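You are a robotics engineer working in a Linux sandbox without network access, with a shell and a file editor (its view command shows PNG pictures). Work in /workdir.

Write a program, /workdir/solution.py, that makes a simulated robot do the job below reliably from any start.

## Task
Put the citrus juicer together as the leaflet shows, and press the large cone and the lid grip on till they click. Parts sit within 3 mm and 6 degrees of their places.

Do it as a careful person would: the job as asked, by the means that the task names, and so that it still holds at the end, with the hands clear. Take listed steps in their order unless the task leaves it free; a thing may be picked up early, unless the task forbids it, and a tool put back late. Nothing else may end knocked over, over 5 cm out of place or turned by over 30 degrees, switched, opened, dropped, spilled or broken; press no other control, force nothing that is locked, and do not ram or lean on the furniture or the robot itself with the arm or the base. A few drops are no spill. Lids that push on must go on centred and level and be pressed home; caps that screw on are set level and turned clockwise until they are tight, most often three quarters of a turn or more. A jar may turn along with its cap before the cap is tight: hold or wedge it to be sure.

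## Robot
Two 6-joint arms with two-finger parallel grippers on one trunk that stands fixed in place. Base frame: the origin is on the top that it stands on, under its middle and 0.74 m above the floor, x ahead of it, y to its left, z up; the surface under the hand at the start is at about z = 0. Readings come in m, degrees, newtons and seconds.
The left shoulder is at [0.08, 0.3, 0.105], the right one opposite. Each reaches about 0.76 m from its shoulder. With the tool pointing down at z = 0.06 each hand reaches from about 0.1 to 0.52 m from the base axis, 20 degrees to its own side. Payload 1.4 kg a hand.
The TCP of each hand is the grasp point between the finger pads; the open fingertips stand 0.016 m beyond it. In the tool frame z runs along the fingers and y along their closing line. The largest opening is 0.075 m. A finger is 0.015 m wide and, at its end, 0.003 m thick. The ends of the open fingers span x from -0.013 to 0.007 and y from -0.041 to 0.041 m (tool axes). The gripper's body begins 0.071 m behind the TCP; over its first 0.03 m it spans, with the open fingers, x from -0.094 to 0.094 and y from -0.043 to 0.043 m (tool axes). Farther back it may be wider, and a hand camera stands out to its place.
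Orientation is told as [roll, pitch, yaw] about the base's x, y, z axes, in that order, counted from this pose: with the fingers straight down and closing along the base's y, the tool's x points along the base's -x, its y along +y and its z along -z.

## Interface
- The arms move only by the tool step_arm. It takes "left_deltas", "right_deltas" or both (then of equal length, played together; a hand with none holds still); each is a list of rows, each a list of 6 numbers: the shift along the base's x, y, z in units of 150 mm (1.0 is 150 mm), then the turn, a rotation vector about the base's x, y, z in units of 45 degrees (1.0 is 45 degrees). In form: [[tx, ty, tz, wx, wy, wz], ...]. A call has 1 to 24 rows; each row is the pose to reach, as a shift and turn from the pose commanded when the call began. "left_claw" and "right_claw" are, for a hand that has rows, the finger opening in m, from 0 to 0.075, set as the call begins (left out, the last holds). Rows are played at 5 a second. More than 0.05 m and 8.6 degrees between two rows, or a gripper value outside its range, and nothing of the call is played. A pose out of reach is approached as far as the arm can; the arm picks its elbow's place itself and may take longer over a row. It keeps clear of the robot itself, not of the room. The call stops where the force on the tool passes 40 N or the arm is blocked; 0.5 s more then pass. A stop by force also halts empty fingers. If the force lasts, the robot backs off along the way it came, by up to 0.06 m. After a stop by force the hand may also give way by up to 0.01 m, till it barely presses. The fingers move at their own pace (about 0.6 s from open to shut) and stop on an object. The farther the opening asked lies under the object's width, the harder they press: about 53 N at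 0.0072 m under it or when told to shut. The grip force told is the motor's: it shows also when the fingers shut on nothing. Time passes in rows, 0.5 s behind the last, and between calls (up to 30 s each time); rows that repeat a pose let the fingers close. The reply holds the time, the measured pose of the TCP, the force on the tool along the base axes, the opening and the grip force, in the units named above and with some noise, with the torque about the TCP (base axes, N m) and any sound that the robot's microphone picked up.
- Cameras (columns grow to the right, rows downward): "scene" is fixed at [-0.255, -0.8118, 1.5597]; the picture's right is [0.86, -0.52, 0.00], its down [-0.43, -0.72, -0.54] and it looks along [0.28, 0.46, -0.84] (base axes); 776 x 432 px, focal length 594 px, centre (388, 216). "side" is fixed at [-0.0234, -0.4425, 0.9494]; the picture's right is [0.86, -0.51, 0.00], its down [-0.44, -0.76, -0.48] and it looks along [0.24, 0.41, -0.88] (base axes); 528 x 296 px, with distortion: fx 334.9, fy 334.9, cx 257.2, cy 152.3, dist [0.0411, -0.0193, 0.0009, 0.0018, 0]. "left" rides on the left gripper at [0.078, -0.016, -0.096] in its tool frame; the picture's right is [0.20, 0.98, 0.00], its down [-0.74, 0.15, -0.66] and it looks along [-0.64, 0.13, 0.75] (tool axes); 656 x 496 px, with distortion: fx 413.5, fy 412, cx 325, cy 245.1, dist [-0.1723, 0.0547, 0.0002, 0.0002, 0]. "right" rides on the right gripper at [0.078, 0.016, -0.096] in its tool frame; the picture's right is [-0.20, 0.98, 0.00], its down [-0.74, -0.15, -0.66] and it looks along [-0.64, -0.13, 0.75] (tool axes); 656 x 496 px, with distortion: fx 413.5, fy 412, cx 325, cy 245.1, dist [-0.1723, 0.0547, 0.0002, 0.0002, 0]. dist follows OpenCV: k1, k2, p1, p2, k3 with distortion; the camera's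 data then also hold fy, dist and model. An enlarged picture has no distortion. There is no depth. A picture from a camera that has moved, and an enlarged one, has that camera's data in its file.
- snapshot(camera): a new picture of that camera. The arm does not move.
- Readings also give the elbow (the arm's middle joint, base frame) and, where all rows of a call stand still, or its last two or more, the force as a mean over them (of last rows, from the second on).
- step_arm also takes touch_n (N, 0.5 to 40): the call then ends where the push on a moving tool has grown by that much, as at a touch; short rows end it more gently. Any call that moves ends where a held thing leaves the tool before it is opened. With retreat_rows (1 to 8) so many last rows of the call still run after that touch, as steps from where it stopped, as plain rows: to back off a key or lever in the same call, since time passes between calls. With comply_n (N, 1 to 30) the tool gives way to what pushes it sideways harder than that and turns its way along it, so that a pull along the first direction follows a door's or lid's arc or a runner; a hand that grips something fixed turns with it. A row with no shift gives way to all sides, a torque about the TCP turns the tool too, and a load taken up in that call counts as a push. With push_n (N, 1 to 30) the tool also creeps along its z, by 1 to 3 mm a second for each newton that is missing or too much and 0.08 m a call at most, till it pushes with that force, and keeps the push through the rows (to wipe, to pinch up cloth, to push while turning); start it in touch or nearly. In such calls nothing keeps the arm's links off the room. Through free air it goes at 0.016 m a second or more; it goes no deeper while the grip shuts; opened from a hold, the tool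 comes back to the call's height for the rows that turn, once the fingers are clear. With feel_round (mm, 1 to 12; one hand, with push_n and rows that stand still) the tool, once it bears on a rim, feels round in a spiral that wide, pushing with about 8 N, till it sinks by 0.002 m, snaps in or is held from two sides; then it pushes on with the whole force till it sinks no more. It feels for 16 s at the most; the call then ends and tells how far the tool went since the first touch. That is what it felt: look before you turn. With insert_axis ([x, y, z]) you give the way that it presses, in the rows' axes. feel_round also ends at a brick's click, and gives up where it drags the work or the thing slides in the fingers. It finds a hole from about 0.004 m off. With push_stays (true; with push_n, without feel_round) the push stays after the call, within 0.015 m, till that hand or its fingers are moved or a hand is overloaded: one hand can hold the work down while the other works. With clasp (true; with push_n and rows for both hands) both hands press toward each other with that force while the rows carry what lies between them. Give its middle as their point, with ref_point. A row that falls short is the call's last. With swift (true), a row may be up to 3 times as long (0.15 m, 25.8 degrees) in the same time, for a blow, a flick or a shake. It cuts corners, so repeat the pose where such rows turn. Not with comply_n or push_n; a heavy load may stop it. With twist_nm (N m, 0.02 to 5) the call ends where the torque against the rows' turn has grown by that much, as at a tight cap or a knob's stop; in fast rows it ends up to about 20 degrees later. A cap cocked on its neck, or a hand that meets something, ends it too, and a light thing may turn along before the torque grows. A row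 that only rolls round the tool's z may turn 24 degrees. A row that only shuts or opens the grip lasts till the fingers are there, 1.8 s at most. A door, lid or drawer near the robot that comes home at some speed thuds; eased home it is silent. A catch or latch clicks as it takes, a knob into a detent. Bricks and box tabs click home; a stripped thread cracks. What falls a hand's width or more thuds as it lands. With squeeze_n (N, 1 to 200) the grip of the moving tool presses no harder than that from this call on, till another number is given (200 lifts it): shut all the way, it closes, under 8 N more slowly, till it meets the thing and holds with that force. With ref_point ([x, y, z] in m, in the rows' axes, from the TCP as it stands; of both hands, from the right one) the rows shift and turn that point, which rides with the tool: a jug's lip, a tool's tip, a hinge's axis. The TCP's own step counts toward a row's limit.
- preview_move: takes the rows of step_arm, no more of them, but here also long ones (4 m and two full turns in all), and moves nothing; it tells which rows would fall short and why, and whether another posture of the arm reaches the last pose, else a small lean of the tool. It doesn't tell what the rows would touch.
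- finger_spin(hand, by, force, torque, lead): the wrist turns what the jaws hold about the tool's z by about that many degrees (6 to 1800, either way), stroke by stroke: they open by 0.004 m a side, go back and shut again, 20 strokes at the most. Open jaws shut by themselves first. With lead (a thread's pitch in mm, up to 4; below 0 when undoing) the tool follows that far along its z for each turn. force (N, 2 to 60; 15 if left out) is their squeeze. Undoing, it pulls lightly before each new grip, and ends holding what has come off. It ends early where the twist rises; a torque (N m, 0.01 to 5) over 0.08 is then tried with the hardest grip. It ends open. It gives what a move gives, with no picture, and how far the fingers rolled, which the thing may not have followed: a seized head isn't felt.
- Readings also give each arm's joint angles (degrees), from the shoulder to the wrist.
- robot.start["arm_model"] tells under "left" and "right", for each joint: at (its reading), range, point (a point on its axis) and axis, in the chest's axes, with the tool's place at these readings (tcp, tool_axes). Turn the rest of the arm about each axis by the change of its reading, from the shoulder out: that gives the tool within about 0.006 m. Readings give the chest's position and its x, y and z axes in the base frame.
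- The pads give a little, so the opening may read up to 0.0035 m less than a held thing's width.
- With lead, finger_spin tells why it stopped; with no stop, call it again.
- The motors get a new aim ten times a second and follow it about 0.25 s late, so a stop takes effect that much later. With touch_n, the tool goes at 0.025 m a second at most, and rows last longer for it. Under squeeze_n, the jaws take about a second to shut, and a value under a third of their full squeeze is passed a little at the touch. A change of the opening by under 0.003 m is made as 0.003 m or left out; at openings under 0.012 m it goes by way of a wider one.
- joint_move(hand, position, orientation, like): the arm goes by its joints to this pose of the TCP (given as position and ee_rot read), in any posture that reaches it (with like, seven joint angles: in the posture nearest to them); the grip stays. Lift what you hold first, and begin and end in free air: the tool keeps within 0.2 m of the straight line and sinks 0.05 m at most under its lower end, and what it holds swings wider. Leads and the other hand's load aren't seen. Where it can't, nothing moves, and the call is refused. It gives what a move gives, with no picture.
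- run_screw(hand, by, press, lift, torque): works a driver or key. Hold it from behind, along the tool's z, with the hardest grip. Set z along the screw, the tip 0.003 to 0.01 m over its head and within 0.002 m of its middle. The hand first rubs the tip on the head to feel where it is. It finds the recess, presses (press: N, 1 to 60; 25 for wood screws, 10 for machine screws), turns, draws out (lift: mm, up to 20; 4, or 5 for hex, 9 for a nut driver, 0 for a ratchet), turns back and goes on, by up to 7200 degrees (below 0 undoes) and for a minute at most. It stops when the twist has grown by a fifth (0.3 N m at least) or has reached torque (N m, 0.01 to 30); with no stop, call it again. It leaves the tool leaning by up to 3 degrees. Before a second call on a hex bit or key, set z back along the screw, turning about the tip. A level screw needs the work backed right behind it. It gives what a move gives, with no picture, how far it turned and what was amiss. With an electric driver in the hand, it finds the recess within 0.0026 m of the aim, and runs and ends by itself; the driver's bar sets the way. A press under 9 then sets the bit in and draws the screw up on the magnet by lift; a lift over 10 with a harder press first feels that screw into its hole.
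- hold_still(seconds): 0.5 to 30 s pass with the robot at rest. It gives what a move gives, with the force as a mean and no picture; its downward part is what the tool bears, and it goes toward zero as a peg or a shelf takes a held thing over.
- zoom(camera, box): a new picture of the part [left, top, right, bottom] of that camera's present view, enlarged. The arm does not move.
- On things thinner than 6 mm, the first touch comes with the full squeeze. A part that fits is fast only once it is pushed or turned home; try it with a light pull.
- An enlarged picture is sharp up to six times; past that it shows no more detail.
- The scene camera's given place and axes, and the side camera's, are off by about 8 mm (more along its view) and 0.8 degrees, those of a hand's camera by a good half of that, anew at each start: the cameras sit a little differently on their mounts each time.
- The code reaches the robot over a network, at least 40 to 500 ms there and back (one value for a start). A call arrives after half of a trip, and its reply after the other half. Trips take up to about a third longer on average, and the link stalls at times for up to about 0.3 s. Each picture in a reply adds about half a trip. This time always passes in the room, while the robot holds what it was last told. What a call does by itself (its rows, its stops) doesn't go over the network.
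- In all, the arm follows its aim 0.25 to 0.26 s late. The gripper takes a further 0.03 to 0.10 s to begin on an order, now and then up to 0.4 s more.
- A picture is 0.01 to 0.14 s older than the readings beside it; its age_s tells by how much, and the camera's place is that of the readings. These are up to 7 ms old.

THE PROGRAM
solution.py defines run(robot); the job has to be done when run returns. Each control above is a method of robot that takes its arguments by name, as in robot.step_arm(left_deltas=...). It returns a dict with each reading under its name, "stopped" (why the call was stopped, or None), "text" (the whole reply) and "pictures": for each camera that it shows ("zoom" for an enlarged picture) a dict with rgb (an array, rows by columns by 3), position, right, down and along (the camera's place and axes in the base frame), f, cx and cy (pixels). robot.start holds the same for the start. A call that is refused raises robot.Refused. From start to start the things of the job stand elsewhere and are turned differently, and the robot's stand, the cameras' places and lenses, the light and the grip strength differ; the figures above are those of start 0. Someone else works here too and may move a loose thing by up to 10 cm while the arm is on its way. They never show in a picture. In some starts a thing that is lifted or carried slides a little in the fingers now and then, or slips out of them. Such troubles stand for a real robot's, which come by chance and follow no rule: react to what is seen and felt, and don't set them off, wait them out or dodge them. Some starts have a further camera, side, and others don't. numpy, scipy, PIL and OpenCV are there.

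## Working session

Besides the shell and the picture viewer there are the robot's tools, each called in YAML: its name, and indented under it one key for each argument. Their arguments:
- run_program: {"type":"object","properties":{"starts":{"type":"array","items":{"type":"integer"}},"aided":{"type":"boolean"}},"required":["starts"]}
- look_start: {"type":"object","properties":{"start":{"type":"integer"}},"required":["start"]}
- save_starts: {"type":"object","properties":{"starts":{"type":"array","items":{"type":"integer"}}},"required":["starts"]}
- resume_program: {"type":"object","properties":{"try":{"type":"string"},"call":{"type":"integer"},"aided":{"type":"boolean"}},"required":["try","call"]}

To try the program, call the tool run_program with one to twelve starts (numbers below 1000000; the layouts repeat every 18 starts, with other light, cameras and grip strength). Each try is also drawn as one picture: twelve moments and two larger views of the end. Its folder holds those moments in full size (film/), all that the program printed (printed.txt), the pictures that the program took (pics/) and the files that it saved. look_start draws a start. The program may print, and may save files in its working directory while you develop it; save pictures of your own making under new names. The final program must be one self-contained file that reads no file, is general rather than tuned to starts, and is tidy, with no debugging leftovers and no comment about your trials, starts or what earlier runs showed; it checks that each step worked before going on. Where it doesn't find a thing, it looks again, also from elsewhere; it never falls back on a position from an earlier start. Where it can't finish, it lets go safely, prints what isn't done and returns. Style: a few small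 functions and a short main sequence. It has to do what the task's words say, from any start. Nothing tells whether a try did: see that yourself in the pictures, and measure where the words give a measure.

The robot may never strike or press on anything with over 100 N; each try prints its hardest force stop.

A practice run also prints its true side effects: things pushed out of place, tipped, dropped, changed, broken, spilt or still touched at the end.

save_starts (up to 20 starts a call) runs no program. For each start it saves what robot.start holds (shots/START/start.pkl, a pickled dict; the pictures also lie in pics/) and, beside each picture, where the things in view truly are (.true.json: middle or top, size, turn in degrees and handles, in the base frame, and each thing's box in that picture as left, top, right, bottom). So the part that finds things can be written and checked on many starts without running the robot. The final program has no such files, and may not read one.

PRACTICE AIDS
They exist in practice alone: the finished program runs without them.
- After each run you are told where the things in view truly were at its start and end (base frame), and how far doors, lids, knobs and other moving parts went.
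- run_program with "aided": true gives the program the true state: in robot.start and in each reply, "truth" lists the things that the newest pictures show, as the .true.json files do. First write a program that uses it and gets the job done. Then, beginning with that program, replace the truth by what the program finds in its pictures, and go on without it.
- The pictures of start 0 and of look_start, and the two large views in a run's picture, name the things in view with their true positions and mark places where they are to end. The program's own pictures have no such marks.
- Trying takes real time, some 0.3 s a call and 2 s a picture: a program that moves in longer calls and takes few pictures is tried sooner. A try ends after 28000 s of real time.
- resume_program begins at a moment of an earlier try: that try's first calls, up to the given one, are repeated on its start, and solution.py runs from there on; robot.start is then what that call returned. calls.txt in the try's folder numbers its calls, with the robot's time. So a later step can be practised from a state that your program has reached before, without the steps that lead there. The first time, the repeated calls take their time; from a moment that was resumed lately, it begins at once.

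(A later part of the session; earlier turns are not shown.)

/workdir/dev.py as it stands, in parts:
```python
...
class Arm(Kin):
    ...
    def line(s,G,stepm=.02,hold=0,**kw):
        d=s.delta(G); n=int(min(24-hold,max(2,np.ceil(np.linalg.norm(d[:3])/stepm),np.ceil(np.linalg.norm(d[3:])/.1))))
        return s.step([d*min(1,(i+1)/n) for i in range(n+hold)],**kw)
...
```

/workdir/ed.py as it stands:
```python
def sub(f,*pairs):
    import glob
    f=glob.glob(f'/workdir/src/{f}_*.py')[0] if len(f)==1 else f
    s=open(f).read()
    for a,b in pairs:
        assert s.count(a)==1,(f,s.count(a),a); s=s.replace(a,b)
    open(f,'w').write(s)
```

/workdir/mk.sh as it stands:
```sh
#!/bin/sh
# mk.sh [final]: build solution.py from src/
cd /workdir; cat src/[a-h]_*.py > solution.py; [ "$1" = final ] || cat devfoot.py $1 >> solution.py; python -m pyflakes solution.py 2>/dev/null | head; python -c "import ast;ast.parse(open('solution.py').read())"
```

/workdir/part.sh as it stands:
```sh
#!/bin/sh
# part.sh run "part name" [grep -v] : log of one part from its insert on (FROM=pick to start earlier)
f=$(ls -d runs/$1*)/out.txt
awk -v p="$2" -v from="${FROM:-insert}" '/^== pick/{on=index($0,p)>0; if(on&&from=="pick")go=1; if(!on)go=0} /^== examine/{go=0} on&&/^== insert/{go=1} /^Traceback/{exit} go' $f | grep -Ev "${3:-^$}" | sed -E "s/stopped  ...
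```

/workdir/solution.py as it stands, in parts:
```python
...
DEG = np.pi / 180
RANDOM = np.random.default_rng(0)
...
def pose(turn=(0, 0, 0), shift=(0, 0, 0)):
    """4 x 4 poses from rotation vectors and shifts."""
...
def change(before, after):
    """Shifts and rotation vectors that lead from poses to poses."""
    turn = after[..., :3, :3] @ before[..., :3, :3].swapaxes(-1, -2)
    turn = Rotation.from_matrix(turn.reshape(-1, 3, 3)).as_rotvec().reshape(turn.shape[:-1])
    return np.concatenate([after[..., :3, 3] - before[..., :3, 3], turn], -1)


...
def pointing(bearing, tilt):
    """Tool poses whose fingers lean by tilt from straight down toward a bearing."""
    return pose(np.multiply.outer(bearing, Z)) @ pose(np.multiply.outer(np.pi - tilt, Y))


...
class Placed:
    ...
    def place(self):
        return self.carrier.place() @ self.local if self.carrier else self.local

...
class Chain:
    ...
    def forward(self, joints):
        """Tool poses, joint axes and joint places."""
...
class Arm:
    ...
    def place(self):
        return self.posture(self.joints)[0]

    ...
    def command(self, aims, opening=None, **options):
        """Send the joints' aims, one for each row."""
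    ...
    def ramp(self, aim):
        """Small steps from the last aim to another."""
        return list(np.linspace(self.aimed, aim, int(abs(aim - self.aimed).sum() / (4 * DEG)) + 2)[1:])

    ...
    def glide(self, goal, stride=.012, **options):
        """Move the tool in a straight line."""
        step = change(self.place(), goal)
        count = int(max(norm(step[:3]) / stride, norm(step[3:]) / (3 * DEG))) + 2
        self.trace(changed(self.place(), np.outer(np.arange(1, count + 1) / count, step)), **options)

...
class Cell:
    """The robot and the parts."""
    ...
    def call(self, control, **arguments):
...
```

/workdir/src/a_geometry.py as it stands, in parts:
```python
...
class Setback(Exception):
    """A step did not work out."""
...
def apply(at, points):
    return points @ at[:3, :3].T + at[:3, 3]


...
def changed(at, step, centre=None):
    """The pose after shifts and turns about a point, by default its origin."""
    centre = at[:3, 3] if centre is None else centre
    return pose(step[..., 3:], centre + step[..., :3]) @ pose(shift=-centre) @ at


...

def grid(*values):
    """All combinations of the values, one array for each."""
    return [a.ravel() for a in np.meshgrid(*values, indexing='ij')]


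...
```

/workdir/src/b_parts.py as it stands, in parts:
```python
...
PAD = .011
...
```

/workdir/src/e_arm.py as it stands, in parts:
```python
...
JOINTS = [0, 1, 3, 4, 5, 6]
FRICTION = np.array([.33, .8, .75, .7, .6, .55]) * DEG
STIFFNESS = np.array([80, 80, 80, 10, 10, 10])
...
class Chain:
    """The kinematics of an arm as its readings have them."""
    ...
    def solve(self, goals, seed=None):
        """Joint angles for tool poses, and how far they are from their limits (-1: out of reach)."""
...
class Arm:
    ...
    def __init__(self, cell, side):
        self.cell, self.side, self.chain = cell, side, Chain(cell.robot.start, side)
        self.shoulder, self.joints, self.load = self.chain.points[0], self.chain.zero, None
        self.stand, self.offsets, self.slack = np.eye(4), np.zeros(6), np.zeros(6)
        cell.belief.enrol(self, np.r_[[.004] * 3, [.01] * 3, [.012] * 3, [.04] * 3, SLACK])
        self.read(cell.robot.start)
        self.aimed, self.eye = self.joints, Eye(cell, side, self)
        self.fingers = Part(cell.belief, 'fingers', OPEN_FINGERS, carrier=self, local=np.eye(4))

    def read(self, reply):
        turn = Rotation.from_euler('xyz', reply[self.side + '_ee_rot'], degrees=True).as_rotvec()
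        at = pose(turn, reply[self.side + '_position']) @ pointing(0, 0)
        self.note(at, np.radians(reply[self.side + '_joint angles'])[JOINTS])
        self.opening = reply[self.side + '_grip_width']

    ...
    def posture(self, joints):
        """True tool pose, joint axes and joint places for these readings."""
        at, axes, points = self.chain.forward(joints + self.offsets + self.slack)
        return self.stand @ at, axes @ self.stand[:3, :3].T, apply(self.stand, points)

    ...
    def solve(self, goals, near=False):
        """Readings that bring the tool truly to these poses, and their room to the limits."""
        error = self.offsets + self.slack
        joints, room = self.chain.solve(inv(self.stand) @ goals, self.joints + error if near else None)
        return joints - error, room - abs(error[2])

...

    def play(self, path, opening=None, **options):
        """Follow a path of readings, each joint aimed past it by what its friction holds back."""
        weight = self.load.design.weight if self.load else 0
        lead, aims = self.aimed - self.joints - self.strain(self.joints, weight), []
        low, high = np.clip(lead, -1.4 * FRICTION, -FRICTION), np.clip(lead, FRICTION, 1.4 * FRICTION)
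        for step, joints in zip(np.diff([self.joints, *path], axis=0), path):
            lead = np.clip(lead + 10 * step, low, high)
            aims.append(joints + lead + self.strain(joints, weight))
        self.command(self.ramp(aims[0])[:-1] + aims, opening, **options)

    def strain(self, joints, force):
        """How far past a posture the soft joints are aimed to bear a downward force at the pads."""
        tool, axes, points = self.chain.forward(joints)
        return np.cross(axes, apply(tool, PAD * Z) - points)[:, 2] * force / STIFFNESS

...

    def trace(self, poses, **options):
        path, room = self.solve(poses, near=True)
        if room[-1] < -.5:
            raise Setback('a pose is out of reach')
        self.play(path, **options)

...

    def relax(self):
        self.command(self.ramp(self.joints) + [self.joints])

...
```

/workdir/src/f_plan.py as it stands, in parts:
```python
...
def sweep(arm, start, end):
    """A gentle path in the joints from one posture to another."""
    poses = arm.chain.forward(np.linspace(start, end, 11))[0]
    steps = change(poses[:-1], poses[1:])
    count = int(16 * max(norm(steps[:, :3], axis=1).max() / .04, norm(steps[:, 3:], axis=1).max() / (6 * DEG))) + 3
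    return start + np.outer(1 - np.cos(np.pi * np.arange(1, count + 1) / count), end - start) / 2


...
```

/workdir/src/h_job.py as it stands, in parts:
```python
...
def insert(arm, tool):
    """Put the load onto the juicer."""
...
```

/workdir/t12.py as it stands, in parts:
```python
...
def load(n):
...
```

```bash
cd /workdir; cat > x4.py <<'E'
def _run(robot):
    cell = Cell(robot); R = []
    for arm in cell.arms:
        arm.glide(pose(shift=arm.place()[:3, 3] * [1, 1, 0] + .2 * Z) @ pointing(0, 22 * DEG), .02)
    def go(tag, rel):
        k = {}
        for arm in cell.arms:
            rows = q0 + np.radians(np.array(rel, float).reshape(len(rel), -1) * np.ones(6))
            poses = arm.chain.forward(np.vstack([arm.aimed, rows]))[0]
            k[arm.side + '_deltas'] = (change(poses[0], poses[1:]) / np.repeat([.15, 45 * DEG], 3)).tolist(); arm.aimed = rows[-1]
        r = cell.call('step_arm', **k)
        R.append((tag, r['t'], [(a.aimed - q0) / DEG for a in cell.arms], [(a.joints - q0) / DEG for a in cell.arms], r['stopped']))
    q0 = np.radians([0, 10, 75, 50, 90, 0])
    for arm in cell.arms: arm.command(arm.ramp(q0))
    s = np.array([1, 1, -1, 1, 1, 1.])
    go('a', np.outer(np.linspace(0, -2, 4), s)); go('a', np.outer(np.linspace(-2, 0, 8), s))
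    for i in range(1, 21): go('A', [s * .08 * i])
    for i in range(1, 45): go('A', [s * (1.6 - .08 * i)])
    go('a', np.outer(np.linspace(-2, 0, 8), s))
    for n in (2, 6, 18):
        for i in range(8): go(f'B{n}', np.outer(np.r_[np.linspace(0, -3, 5)[1:], np.linspace(-3, 0, n + 1)[1:]], s))
    for i in range(8):
        off = RANDOM.normal(size=6) * .3
        go('b', [off * 3]); go('D', [off + s * a * (-1) ** k for k, a in enumerate(np.r_[np.linspace(1.3, .2, 20), 0, 0])])
    go('b', [0 * s])
    for i in range(8):
        off = RANDOM.normal(size=6) * .3
        go('C', off + np.outer(np.r_[np.linspace(0, -3, 5)[1:], np.linspace(-3, 0, 7)[1:]], s))
    for i in range(6): go('H', [off] * (1 + 3 * i))
    pickle.dump(R, open('R.pkl', 'wb'))
E
./mk.sh x4.py; tail -3 solution.py | head -2
```

```text
        go('C', off + np.outer(np.r_[np.linspace(0, -3, 5)[1:], np.linspace(-3, 0, 7)[1:]], s))
    for i in range(6): go('H', [off] * (1 + 3 * i))
```

run_program:
  starts: [13]
  aided: true

```text
start 13: the program ran to its end; ended at 228 s after 126 calls; force stops 0; side effects: none; picture: runs/018_start13/film.png
truly, at the start (base frame, m): juicer motor base middle [0.43, 0.009, 0.038], turned -177.0 degrees; drive shaft middle [0.251, 0.165, 0.062], turned -90.0 degrees; juice jug middle [0.289, 0.381, 0.051], turned 33.0 degrees; green collar middle [0.296, 0.187, 0.015], turned -82.0 degrees; white strainer middle [0.284, -0.345, 0.028], turned -92.0 degrees; pulp disc middle [0.461, 0.193, 0.017], turned -90.0 degrees; small cone middle [0.121, -0.13, 0.023], turned -23.0 degrees; juicer lid middle [0.437, -0.205, 0.045], turned -92.0 degrees; large cone middle [0.51, 0.344, 0.037], turned 155.0 degrees; lid grip middle [0.449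, -0.437, 0.019], turned -76.0 degrees; blue drying board middle [0.371, 0.284, 0.017], turned -90.0 degrees; blue drying board middle [0.364, -0.273, 0.004], turned -92.0 degrees; red napkin middle [0.308, -0.572, 0.021], its own corners [[0.313, -0.552, 0.001], [0.404, -0.596, 0.002], [0.371, -0.49, 0.001], [0.207, -0.534, 0.001]], 33% lying open; juicer leaflet middle [0.652, 0.045, 0.133], turned -90.0 degrees
truly, at the end (base frame, m): juicer motor base middle [0.43, 0.009, 0.038], turned -177.0 degrees; drive shaft middle [0.251, 0.165, 0.062], turned -90.0 degrees; juice jug middle [0.289, 0.381, 0.051], turned 33.0 degrees; green collar middle [0.296, 0.187, 0.015], turned -82.0 degrees; white strainer middle [0.284, -0.345, 0.028], turned -92.0 degrees; pulp disc middle [0.461, 0.193, 0.017], turned -90.0 degrees; small cone middle [0.121, -0.13, 0.023], turned -23.0 degrees; juicer lid middle [0.437, -0.205, 0.045], turned -92.0 degrees; large cone middle [0.51, 0.344, 0.037], turned 155.0 degrees; lid grip middle [0.449, -0.437, 0.019], turned -76.0 degrees; blue drying board middle [0.371, 0.284, 0.017], turned -90.0 degrees; blue drying board middle [0.364, -0.273, 0.004], turned -92.0 degrees; juicer leaflet middle [0.652, 0.045, 0.133], turned -90.0 degrees; red napkin middle [0.308, -0.572, 0.021], its own corners [[0.313, -0.552, 0.001], [0.404, -0.596, 0.002], [0.371, -0.49, 0.001], [0.207, -0.534, 0.001]], 33% lying open

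calls 126 t 228.2 cpu 1
```

```bash
cd /workdir; cat > /tmp/a.py <<'E'
import pickle,numpy as np,cv2
R=pickle.load(open('runs/018_start13/R.pkl','rb'))
img=np.full((6*130,1200,3),255,np.uint8)
A=[r for r in R if r[0]=='A']
for j in range(6):
  for k in range(2):
    for which,col in ((2,(160,160,160)),(3,(0,0,255))):
        p=np.array([(600*k+20+i*8.8,130*j+65-30*r[which][k][j]) for i,r in enumerate(A)]).astype(np.int32)
        cv2.polylines(img,[p],False,col,1,cv2.LINE_AA)
    cv2.line(img,(0,130*j),(1200,130*j),(0,0,0))
cv2.imwrite('v/a.png',img)
np.set_printoptions(precision=2,suppress=True,linewidth=200)
for tag in ('B2','B6','B18','C','D'):
    d=np.array([np.array(r[2])-r[3] for r in R if r[0]==tag])[1:]
    print(tag,'mean',d.mean(0).ravel(),'sd',d.std(0).ravel())
for r in R:
    if r[0]=='H': print(r[1],(np.array(r[2])-r[3]).ravel())
print([r[4] for r in R if r[4]])
E
python /tmp/a.py
```

```text
B2 mean [ 0.03  0.99 -0.76  0.8   0.57  0.51  0.09  1.12 -1.15  0.97  0.64  0.71] sd [0.13 0.15 0.31 0.17 0.2  0.07 0.06 0.09 0.21 0.16 0.08 0.1 ]
B6 mean [ 0.11  0.81 -0.61  0.67  0.41  0.34  0.28  0.97 -0.92  0.8   0.53  0.61] sd [0.1  0.14 0.28 0.25 0.1  0.09 0.08 0.09 0.23 0.14 0.17 0.05]
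B18 mean [ 0.18  0.92 -0.68  0.66  0.56  0.39  0.25  0.95 -0.89  0.75  0.36  0.62] sd [0.06 0.07 0.09 0.09 0.11 0.18 0.05 0.06 0.12 0.09 0.08 0.12]
C mean [ 0.14  0.87 -0.64  0.68  0.49  0.38  0.2   1.08 -1.02  0.86  0.42  0.55] sd [0.08 0.19 0.29 0.25 0.14 0.09 0.09 0.11 0.18 0.13 0.13 0.08]
D mean [-0.21 -0.12  0.35 -0.56 -0.27 -0.21 -0.2  -0.2   0.2  -0.39 -0.21 -0.22] sd [0.05 0.14 0.09 0.2  0.1  0.05 0.05 0.18 0.17 0.22 0.09 0.09]
215.1 [ 0.17  0.79 -0.69  0.62  0.5   0.14  0.19  1.01 -0.8   0.62  0.47  0.5 ]
216.5 [ 0.15  0.76 -0.63  0.6   0.48  0.12  0.18  0.98 -0.74  0.59  0.46  0.49]
218.5 [ 0.13  0.82 -0.71  0.72  0.47  0.11  0.16  0.94 -0.65  0.53  0.45  0.48]
221.1 [ 0.1   0.78 -0.62  0.66  0.45  0.09  0.14  1.   -0.73  0.65  0.44  0.47]
224.3 [ 0.09  0.69 -0.44  0.57  0.44  0.08  0.13  0.95 -0.64  0.62  0.43  0.46]
228.2 [ 0.05  0.62 -0.28  0.49  0.41  0.06  0.11  0.91 -0.55  0.56  0.42  0.45]
[]
```

View /workdir/v/a.png

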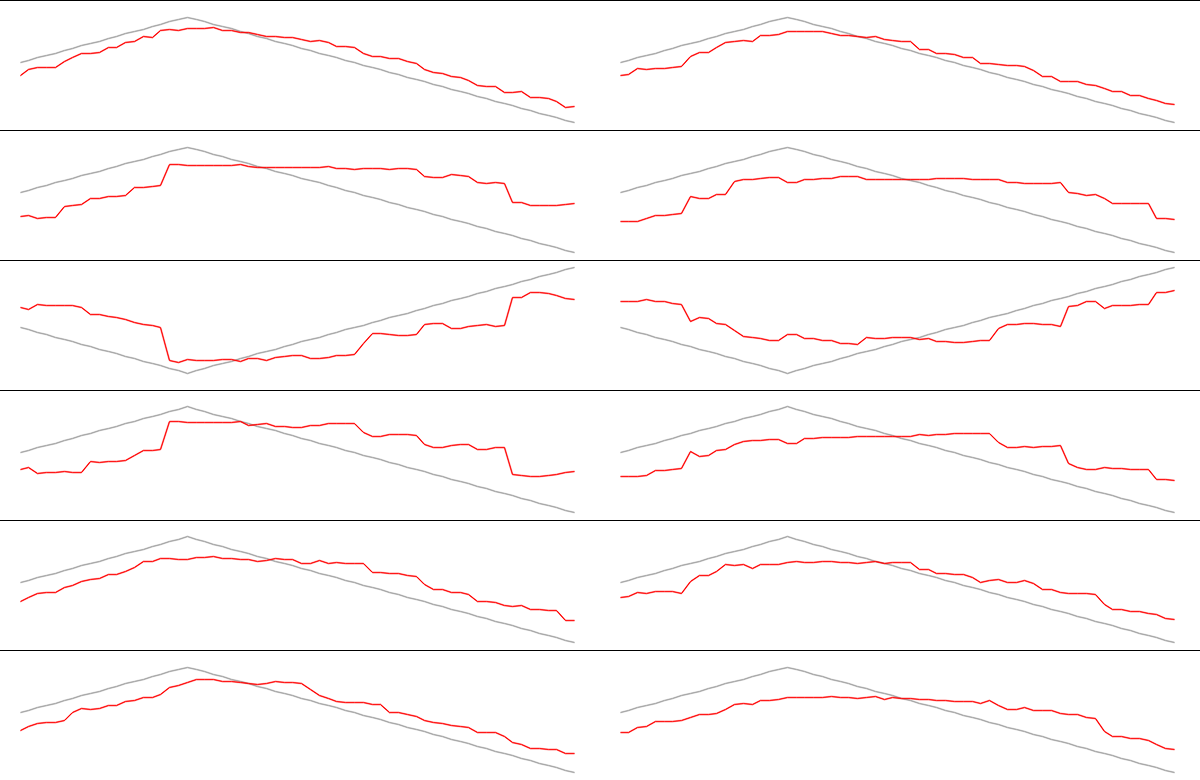

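```bash
cd /workdir; cat > /tmp/a.py <<'E'
import sys; sys.path.insert(0,'/workdir')
from fr import *
L=pickle.load(open('runs/018_start13/log.pkl','rb')); R=pickle.load(open('runs/018_start13/R.pkl','rb'))
C=[e for e in L if e[0]=='call'][-len(R):]; ch=Chain(L[0][1],'left'); q0=np.radians([0,10,75,50,90,0])
img=np.full((6*130,1200,3),255,np.uint8); P=[]
for k,s in enumerate(('left','right')):
  ch=Chain(L[0][1],s); P=[]
  for r,c in zip(R,C):
    if r[0]!='A': continue
    q=q0+r[3][k]*DEG; at,ax,pt=ch.forward(q); J=np.c_[np.cross(ax,at[:3,3]-pt),ax]
    tau=-J@np.r_[c[4][s+'_wrist_force'],c[4][s+'_torque']]
    P.append((r[2][k]-r[3][k],tau/STIFFNESS/DEG))
  P=np.array(P)
  for j in range(6):
    for w,col in ((0,(160,160,160)),(1,(0,0,255))):
        cv2.polylines(img,[np.c_[600*k+20+np.arange(len(P))*8.8,130*j+65-40*P[:,w,j]].astype(np.int32)],False,col,1,cv2.LINE_AA)
    cv2.line(img,(0,130*j),(1200,130*j),(0,0,0)); cv2.line(img,(0,130*j+65),(1200,130*j+65),(255,200,200))
cv2.imwrite('v/a.png',img)
E
python /tmp/a.py
```

```text
(no output)
```

View /workdir/v/a.png

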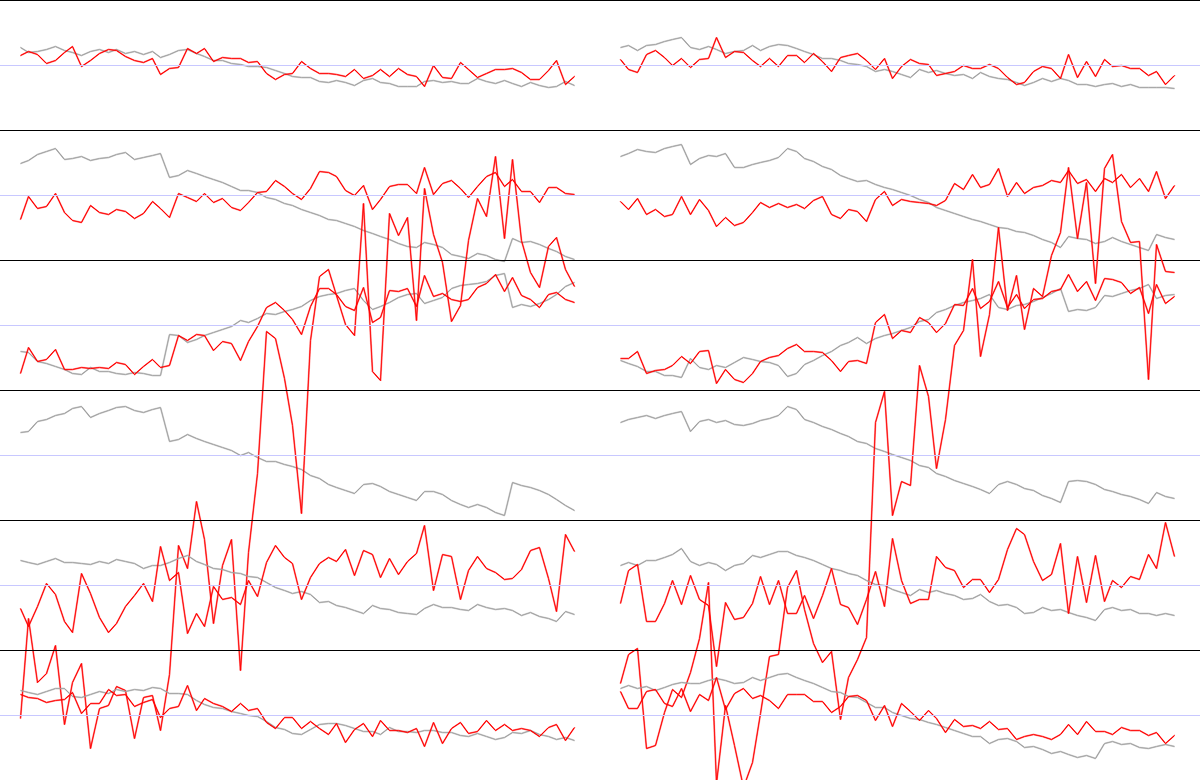

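```bash
cd /workdir
python - <<'E'
from ed import sub
s=open('src/e_arm.py').read()
a=s.index('    def play('); b=s.index('    def strain(')
s=s[:a]+'''    def play(self, path, opening=None, free=True):
        """Follow a path of readings, each joint aimed past it by what its friction holds back.
        In free air, what the joints end off the path tells their friction better."""
        weight, lead, aims = self.load.design.weight if self.load else 0, np.zeros(6), []
        for step, joints in zip(np.diff([self.joints, *path], axis=0), path):
            lead = np.clip(lead + 10 * step, *self.friction)
            aims.append(joints + lead + self.strain(joints, weight))
        self.command(self.ramp(aims[0])[:-1] + aims + [aims[-1], aims[-1], aims[-1] - lead], opening)
        if free:
            self.friction += (self.friction == lead) * np.clip(path[-1] - self.joints, -FRICTION, FRICTION) / 4

'''+s[b:]
a=s.index('    def trace('); b=s.index('    def relax(')
s=s[:a]+'''    def glide(self, goal, stride=.008, free=True):
        """Move the tool in a straight line."""
        step = change(self.place(), goal)
        count = int(max(norm(step[:3]) / stride, norm(step[3:]) / (3 * DEG))) + 3
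        path, room = self.solve(changed(self.place(), np.outer(eased(count), step)), near=True)
        if room[-1] < -.5:
            raise Setback('a pose is out of reach')
        self.play(path, free=free)

    def nudge(self, point, shift, joints, free=True):
        """Shift a point that moves with the tool by a few joints alone, which spares the others' friction."""
        _, axes, points = self.posture(self.joints)
        step = np.zeros(6)
        step[joints] = np.linalg.lstsq(np.cross(axes, point - points)[joints, :len(shift)].T, shift, rcond=.2)[0]
        self.play(self.joints + np.outer(eased(3 + int(norm(shift) / .002)), step), free=free)

    def settle(self, goal, within, spot=PAD * Z):
        """Glide to a pose, and nudge a spot of the tool's frame to where it should be."""
        for _ in range(8):
            point = apply(self.place(), spot)
            miss = apply(goal, spot) - point
            if norm(miss[:2]) > .003 or abs(miss[2]) > .006 or norm(change(self.place(), goal)[3:]) > 2 * DEG:
                self.glide(goal, .005)
            elif abs(miss[2]) > within + .001:
                self.nudge(point, miss * Z, SHOULDER)
            elif norm(miss[:2]) > within:
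                self.nudge(point, miss[:2], WRIST)
            else:
                break

'''+s[b:]
open('src/e_arm.py','w').write(s)
sub('e',('FRICTION = np.array([.33, .8, .75, .7, .6, .55]) * DEG','SHOULDER, WRIST = [1], [3, 4]\nFRICTION = np.array([.25, .85, .75, .7, .5, .5]) * DEG'),
("np.eye(4), np.zeros(6), np.zeros(6)\n","np.eye(4), np.zeros(6), np.zeros(6)\n        self.friction = np.outer([-1, 1], FRICTION)\n"))
sub('a',('''def grid(''','''def eased(count):
    """Shares of a way that begin and end gently."""
    return (1 - np.cos(np.pi * np.arange(1, count + 1) / count)) / 2


def grid('''))
sub('f',("np.outer(1 - np.cos(np.pi * np.arange(1, count + 1) / count), end - start) / 2","np.outer(eased(count), end - start)"))
E
python - <<'E'
import json,glob
for n in range(18):
    T={}
    for f in glob.glob(f'/workdir/shots/{n}/pics/*.true.json'):
        d=json.load(open(f)); d=d if isinstance(d,list) else d.get('things',d)
        for o in d: T[o['name']]=o
    print(n,[(k,o['tilt'],o['centre'],o['yaw']) for k,o in T.items() if o.get('tilt',0)>2 and 'leaf' not in k and 'napk' not in k])
print(T['blue drying board'])
E
```

```text
0 [('small cone', 16, [0.202, -0.181, 0.03], 148.0)]
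1 [('lid grip', 90, [0.528, -0.453, 0.016], 1.0)]
2 []
3 [('large cone', 12, [0.495, 0.325, 0.034], 78.0)]
4 [('small cone', 11, [0.192, -0.147, 0.028], -143.0), ('lid grip', 21, [0.554, -0.381, 0.015], 113.0)]
5 [('large cone', 11, [0.558, 0.294, 0.034], 105.0), ('lid grip', 180, [0.448, -0.466, 0.011], 165.0)]
6 []
7 []
8 []
9 [('lid grip', 69, [0.562, -0.282, 0.015], -105.0)]
10 []
11 []
12 []
13 []
14 []
15 []
16 [('juice jug', 6, [0.21, 0.475, 0.051], -51.0)]
17 []
{'name': 'blue drying board', 'centre': [0.375, -0.28, 0.004], 'size': [0.33, 0.33, 0.008], 'yaw': -90.0, 'tilt': 0, 'foot_top_z': [0.0, 0.008]}
```

```bash
cd /workdir; FROM=pick W=130 ./part.sh 016_start13 "small cone" | head -24; echo; W=130 ./part.sh 017_start13 "lid grip" | tail -36
```

```text
== pick left small cone 
#366 t624 l n6 [115.1 -126.1 79.4] F [2 0 2] w 61.6 
 p172 l small cone: ok 0.77 inn [1.2 1.5 0] 0.2 err [-3.8 -4.2 0.5] tilt 0.6/0
#368 t626 l n3 [116.1 -128.2 68.6] F [0 0 2] w 61.6 
 p173 l small cone: ok 0.76 inn [0.2 0.2 -0.6] 0.1 err [-3.8 -4 0.6] tilt 0.6/0
#370 t628 l n6 [116.4 -126.2 28.1] F [0 0 1] w 61.6 
 p174 l small cone: ok 0.64 inn [0.6 1.2 -0.4] 0.1 err [-3.4 -3.8 1.1] tilt 0.6/0
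#372 t629 l n2 [117.1 -128.1 24.6] F [-1 0 3] w 61.6 
#373 t631 l n6 [117.4 -128.6 25.2] F [0 -1 0] w 40.3 
#374 t634 l n9 [118.9 -128.5 78.1] F [-1 0 -1] w 40.0 
 p175 l small cone: ok 0.70 inn [1.4 0.9 -0.2] 0.7 err [-1.5 -3.8 2.5] tilt 1.1/1
== insert left 
#376 t637 l n13 [179.9 -146.9 201.2] F [-1 4 -2] w 40.0 
#377 t640 l n13 [429.6 17.6 203.9] F [-4 2 -3] w 40.0 load [5.6 5.5 179.4] [-0.3 -0.3] 
#378 t645 r n19 [303.4 -88.1 248.6] F [3 0 3] w 74.9 
 p176 r motor base: ok 0.50 inn [1 -3.3 4.5] 0.9 err [-1.5 -0.8 0.6] tilt 0.2/0 true [0 0 0.]
 p177 l drive shaft: ok 0.56 inn [-5 1.8 -1.6] 2.5 err [-1.1 0.5 1.3] tilt 0.4/1 true [0 -1 54.5] yaw 3.1/-118.0
 p177 l small cone: ok 0.77 inn [0.1 -0.1 0.3] 0.6 err [1.3 0.4 -0.4] tilt 0.4/1 true [3 5 180.4]
 p178 r drive shaft: NO 0.47 inn [-0.6 -0.7 1.4] 0.8 err [-1.1 0.5 1.3] tilt 0.4/1 true [0 -1 54.5] yaw 3.1/-118.0
 p178 r small cone: ok 0.72 inn [1.5 0.9 2.5] 1.1 err [1.2 1.4 0.8] tilt 0.4/1 true [3 5 180.4]
== line_up left
 p179 l drive shaft: ok 0.58 inn [0.1 3.7 -1.1] 0.9 err [-0.2 0.9 2.3] tilt 0.3/1 true [0 -1 54.5] yaw 3.0/-118.0
 p179 l small cone: ok 0.78 inn [-0 -0.2 0.5] 0.5 err [1.2 1.5 0.4] tilt 0.1/1 true [3 5 180.4]
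 p180 r drive shaft: ok 0.59 inn [-0.8 -2.1 1] 0.4 err [-0.1 0.7 1.4] tilt 0.3/1 true [0 -1 54.5] yaw 3.3/-118.0

 p229 r lid grip: ok 0.70 inn [0 -0.4 3.9] 0.6 err [0.5 2.5 -0.2] tilt 1.1/1 true [-5 0 241.6]
#547 t888 r n5 [426 5.9 252.2] F [4 3 3] w 31.3 load [3.1 0.3 226.6] [0.7 0.6] 
#548 t888 r n2 [426.2 8.7 258.5] F [0 0 -2] w 31.3 load [3.8 3.4 233] [-0.2 -0.1] 
#549 t890 r n2 [424.8 7.6 260.1] F [2 2 0] w 31.3 load [2.3 2.4 234.6] [-0.2 -0.1] 
 p230 l lid: ok 0.49 inn [0.1 -0.1 0.4] 0.3 err [-1.2 1.2 -0.8] tilt 0.2/0 true [0 1 152.5]
 p230 l lid grip: ok 0.54 inn [-1.5 -2.6 8.1] 0.2 err [0.6 0.1 -0.7] tilt 0.4/1 true [-1 1 235.6]
 p231 r lid: ok 0.42 inn [-0.3 1.1 -2.4] 0.7 err [-1.2 1.2 -0.7] tilt 0.1/0 true [0 1 152.5]
 p231 r lid grip: ok 0.67 inn [0.7 -0.4 3.8] 0.3 err [-0.4 0.9 -0.5] tilt 0.1/1 true [-1 1 235.6]
#552 t892 r n3 [425.7 7.1 251.3] F [2 2 1] w 31.3 load [2.5 1.1 225.9] [0.3 0.4] 
#553 t893 r n2 [425.2 8 257.6] F [0 0 -3] w 31.3 load [2.2 2.2 232.3] [-0.3 -0.1] 
== lower right
#554 t895 r n7 [425.4 8.7 239] F [5 3 4] w 31.3 load [2.1 2.8 213.6] [0.5 0.2] 
#555 t896 r n4 [425.9 7.5 238.5] F [5 2 5] w 31.3 load [3.3 2.1 213.3] [-1.1 -0.8] 
 p232 l lid: ok 0.46 inn [-0.2 -0.1 -0.3] 0.4 err [-1.1 1.2 -0.7] tilt 0.2/0 true [0 1 152.5]
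 p232 l lid grip: ok 0.60 inn [-0.8 -2.3 7.6] 1.0 err [1.8 0.2 -0.6] tilt 1.5/2 true [-1 1 214.6]
 p233 r lid: NO 0.40 inn [-1 1.4 -2.2] 0.3 err [-1 1.2 -0.8] tilt 0.2/0 true [0 1 152.5]
 p233 r lid grip: ok 0.67 inn [0.1 -0.3 1.9] 0.5 err [1.2 0.9 -0.1] tilt 1.4/2 true [-1 1 214.6]
== press right
#558 t899 r n6 [425.4 5.2 234.6] F [2 0 14] w 31.3 load [2.8 -0.4 209.3] [-0.7 -0.2] 
#559 t900 r n3 [424.5 5.4 231.9] F [0 0 15] w 31.3 load [2 -0 206.6] [-1.1 -0.3] ['heard: snap']
#560 t902 r n7 [426.2 6.5 236.8] F [0 -1 1] w 31.3 load [4.1 1.3 211.6] [-1.8 -1.1] 
 p234 l lid: ok 0.45 inn [0 0.1 -0.3] 0.3 err [-1 1.3 -0.8] tilt 0.2/0 true [0 1 152.5]
 p234 l lid grip: ok 0.61 inn [-0.4 -0.6 4.2] 5.2 err [1.5 -0.2 -1.4] tilt 2.1/0 true [0 1 213.6]
 p235 r lid: NO 0.37 inn [-1.8 1.1 -2.5] 0.4 err [-1 1.3 -0.8] tilt 0.2/0 true [0 1 152.5]
 p235 r lid grip: ok 0.67 inn [0.1 -0 1.6] 1.8 err [0.9 0.3 -1] tilt 1.7/0 true [0 1 213.6]
#563 t904 r n2 [426.6 6.1 237.1] F [0 0 2] w 31.3 load [4.6 0.9 212] [-1.7 -0.6] 
== release right motor base 
#564 t906 r n6 [426.8 5.9 237.1] F [0 2 0] w 53.3 
#565 t908 r n6 [426.8 5.3 268] F [-5 -3 -4] w 53.3 
 p236 l lid: ok 0.44 inn [0.5 0.2 -0.5] 0.3 err [-0.9 1.3 -0.8] tilt 0.2/0 true [0 1 152.5]
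 p236 l lid grip: ok 0.52 inn [0.5 -1.8 3.1] 2.7 err [2.7 -0.3 -2.1] tilt 0.7/0 true [0 1 213.6]
 p237 r lid: ok 0.40 inn [-2.7 0.6 -2.4] 0.8 err [-0.7 1.1 -0.9] tilt 0.3/0 true [0 1 152.5]
 p237 r lid grip: ok 0.75 inn [2.6 -1 2.2] 0.1 err [0.5 1.4 -1.7] tilt 0.9/0 true [0 1 213.6]
#568 t914 l n21 [293.3 386.5 290.4] F [-1 -2 -3] w 74.9 
#569 t917 r n16 [261 -162 293.1] F [2 2 2] w 74.9 
#570 t921 r n15 [284.9 -385.3 294.3] F [2 0 2] w 74.9 
```

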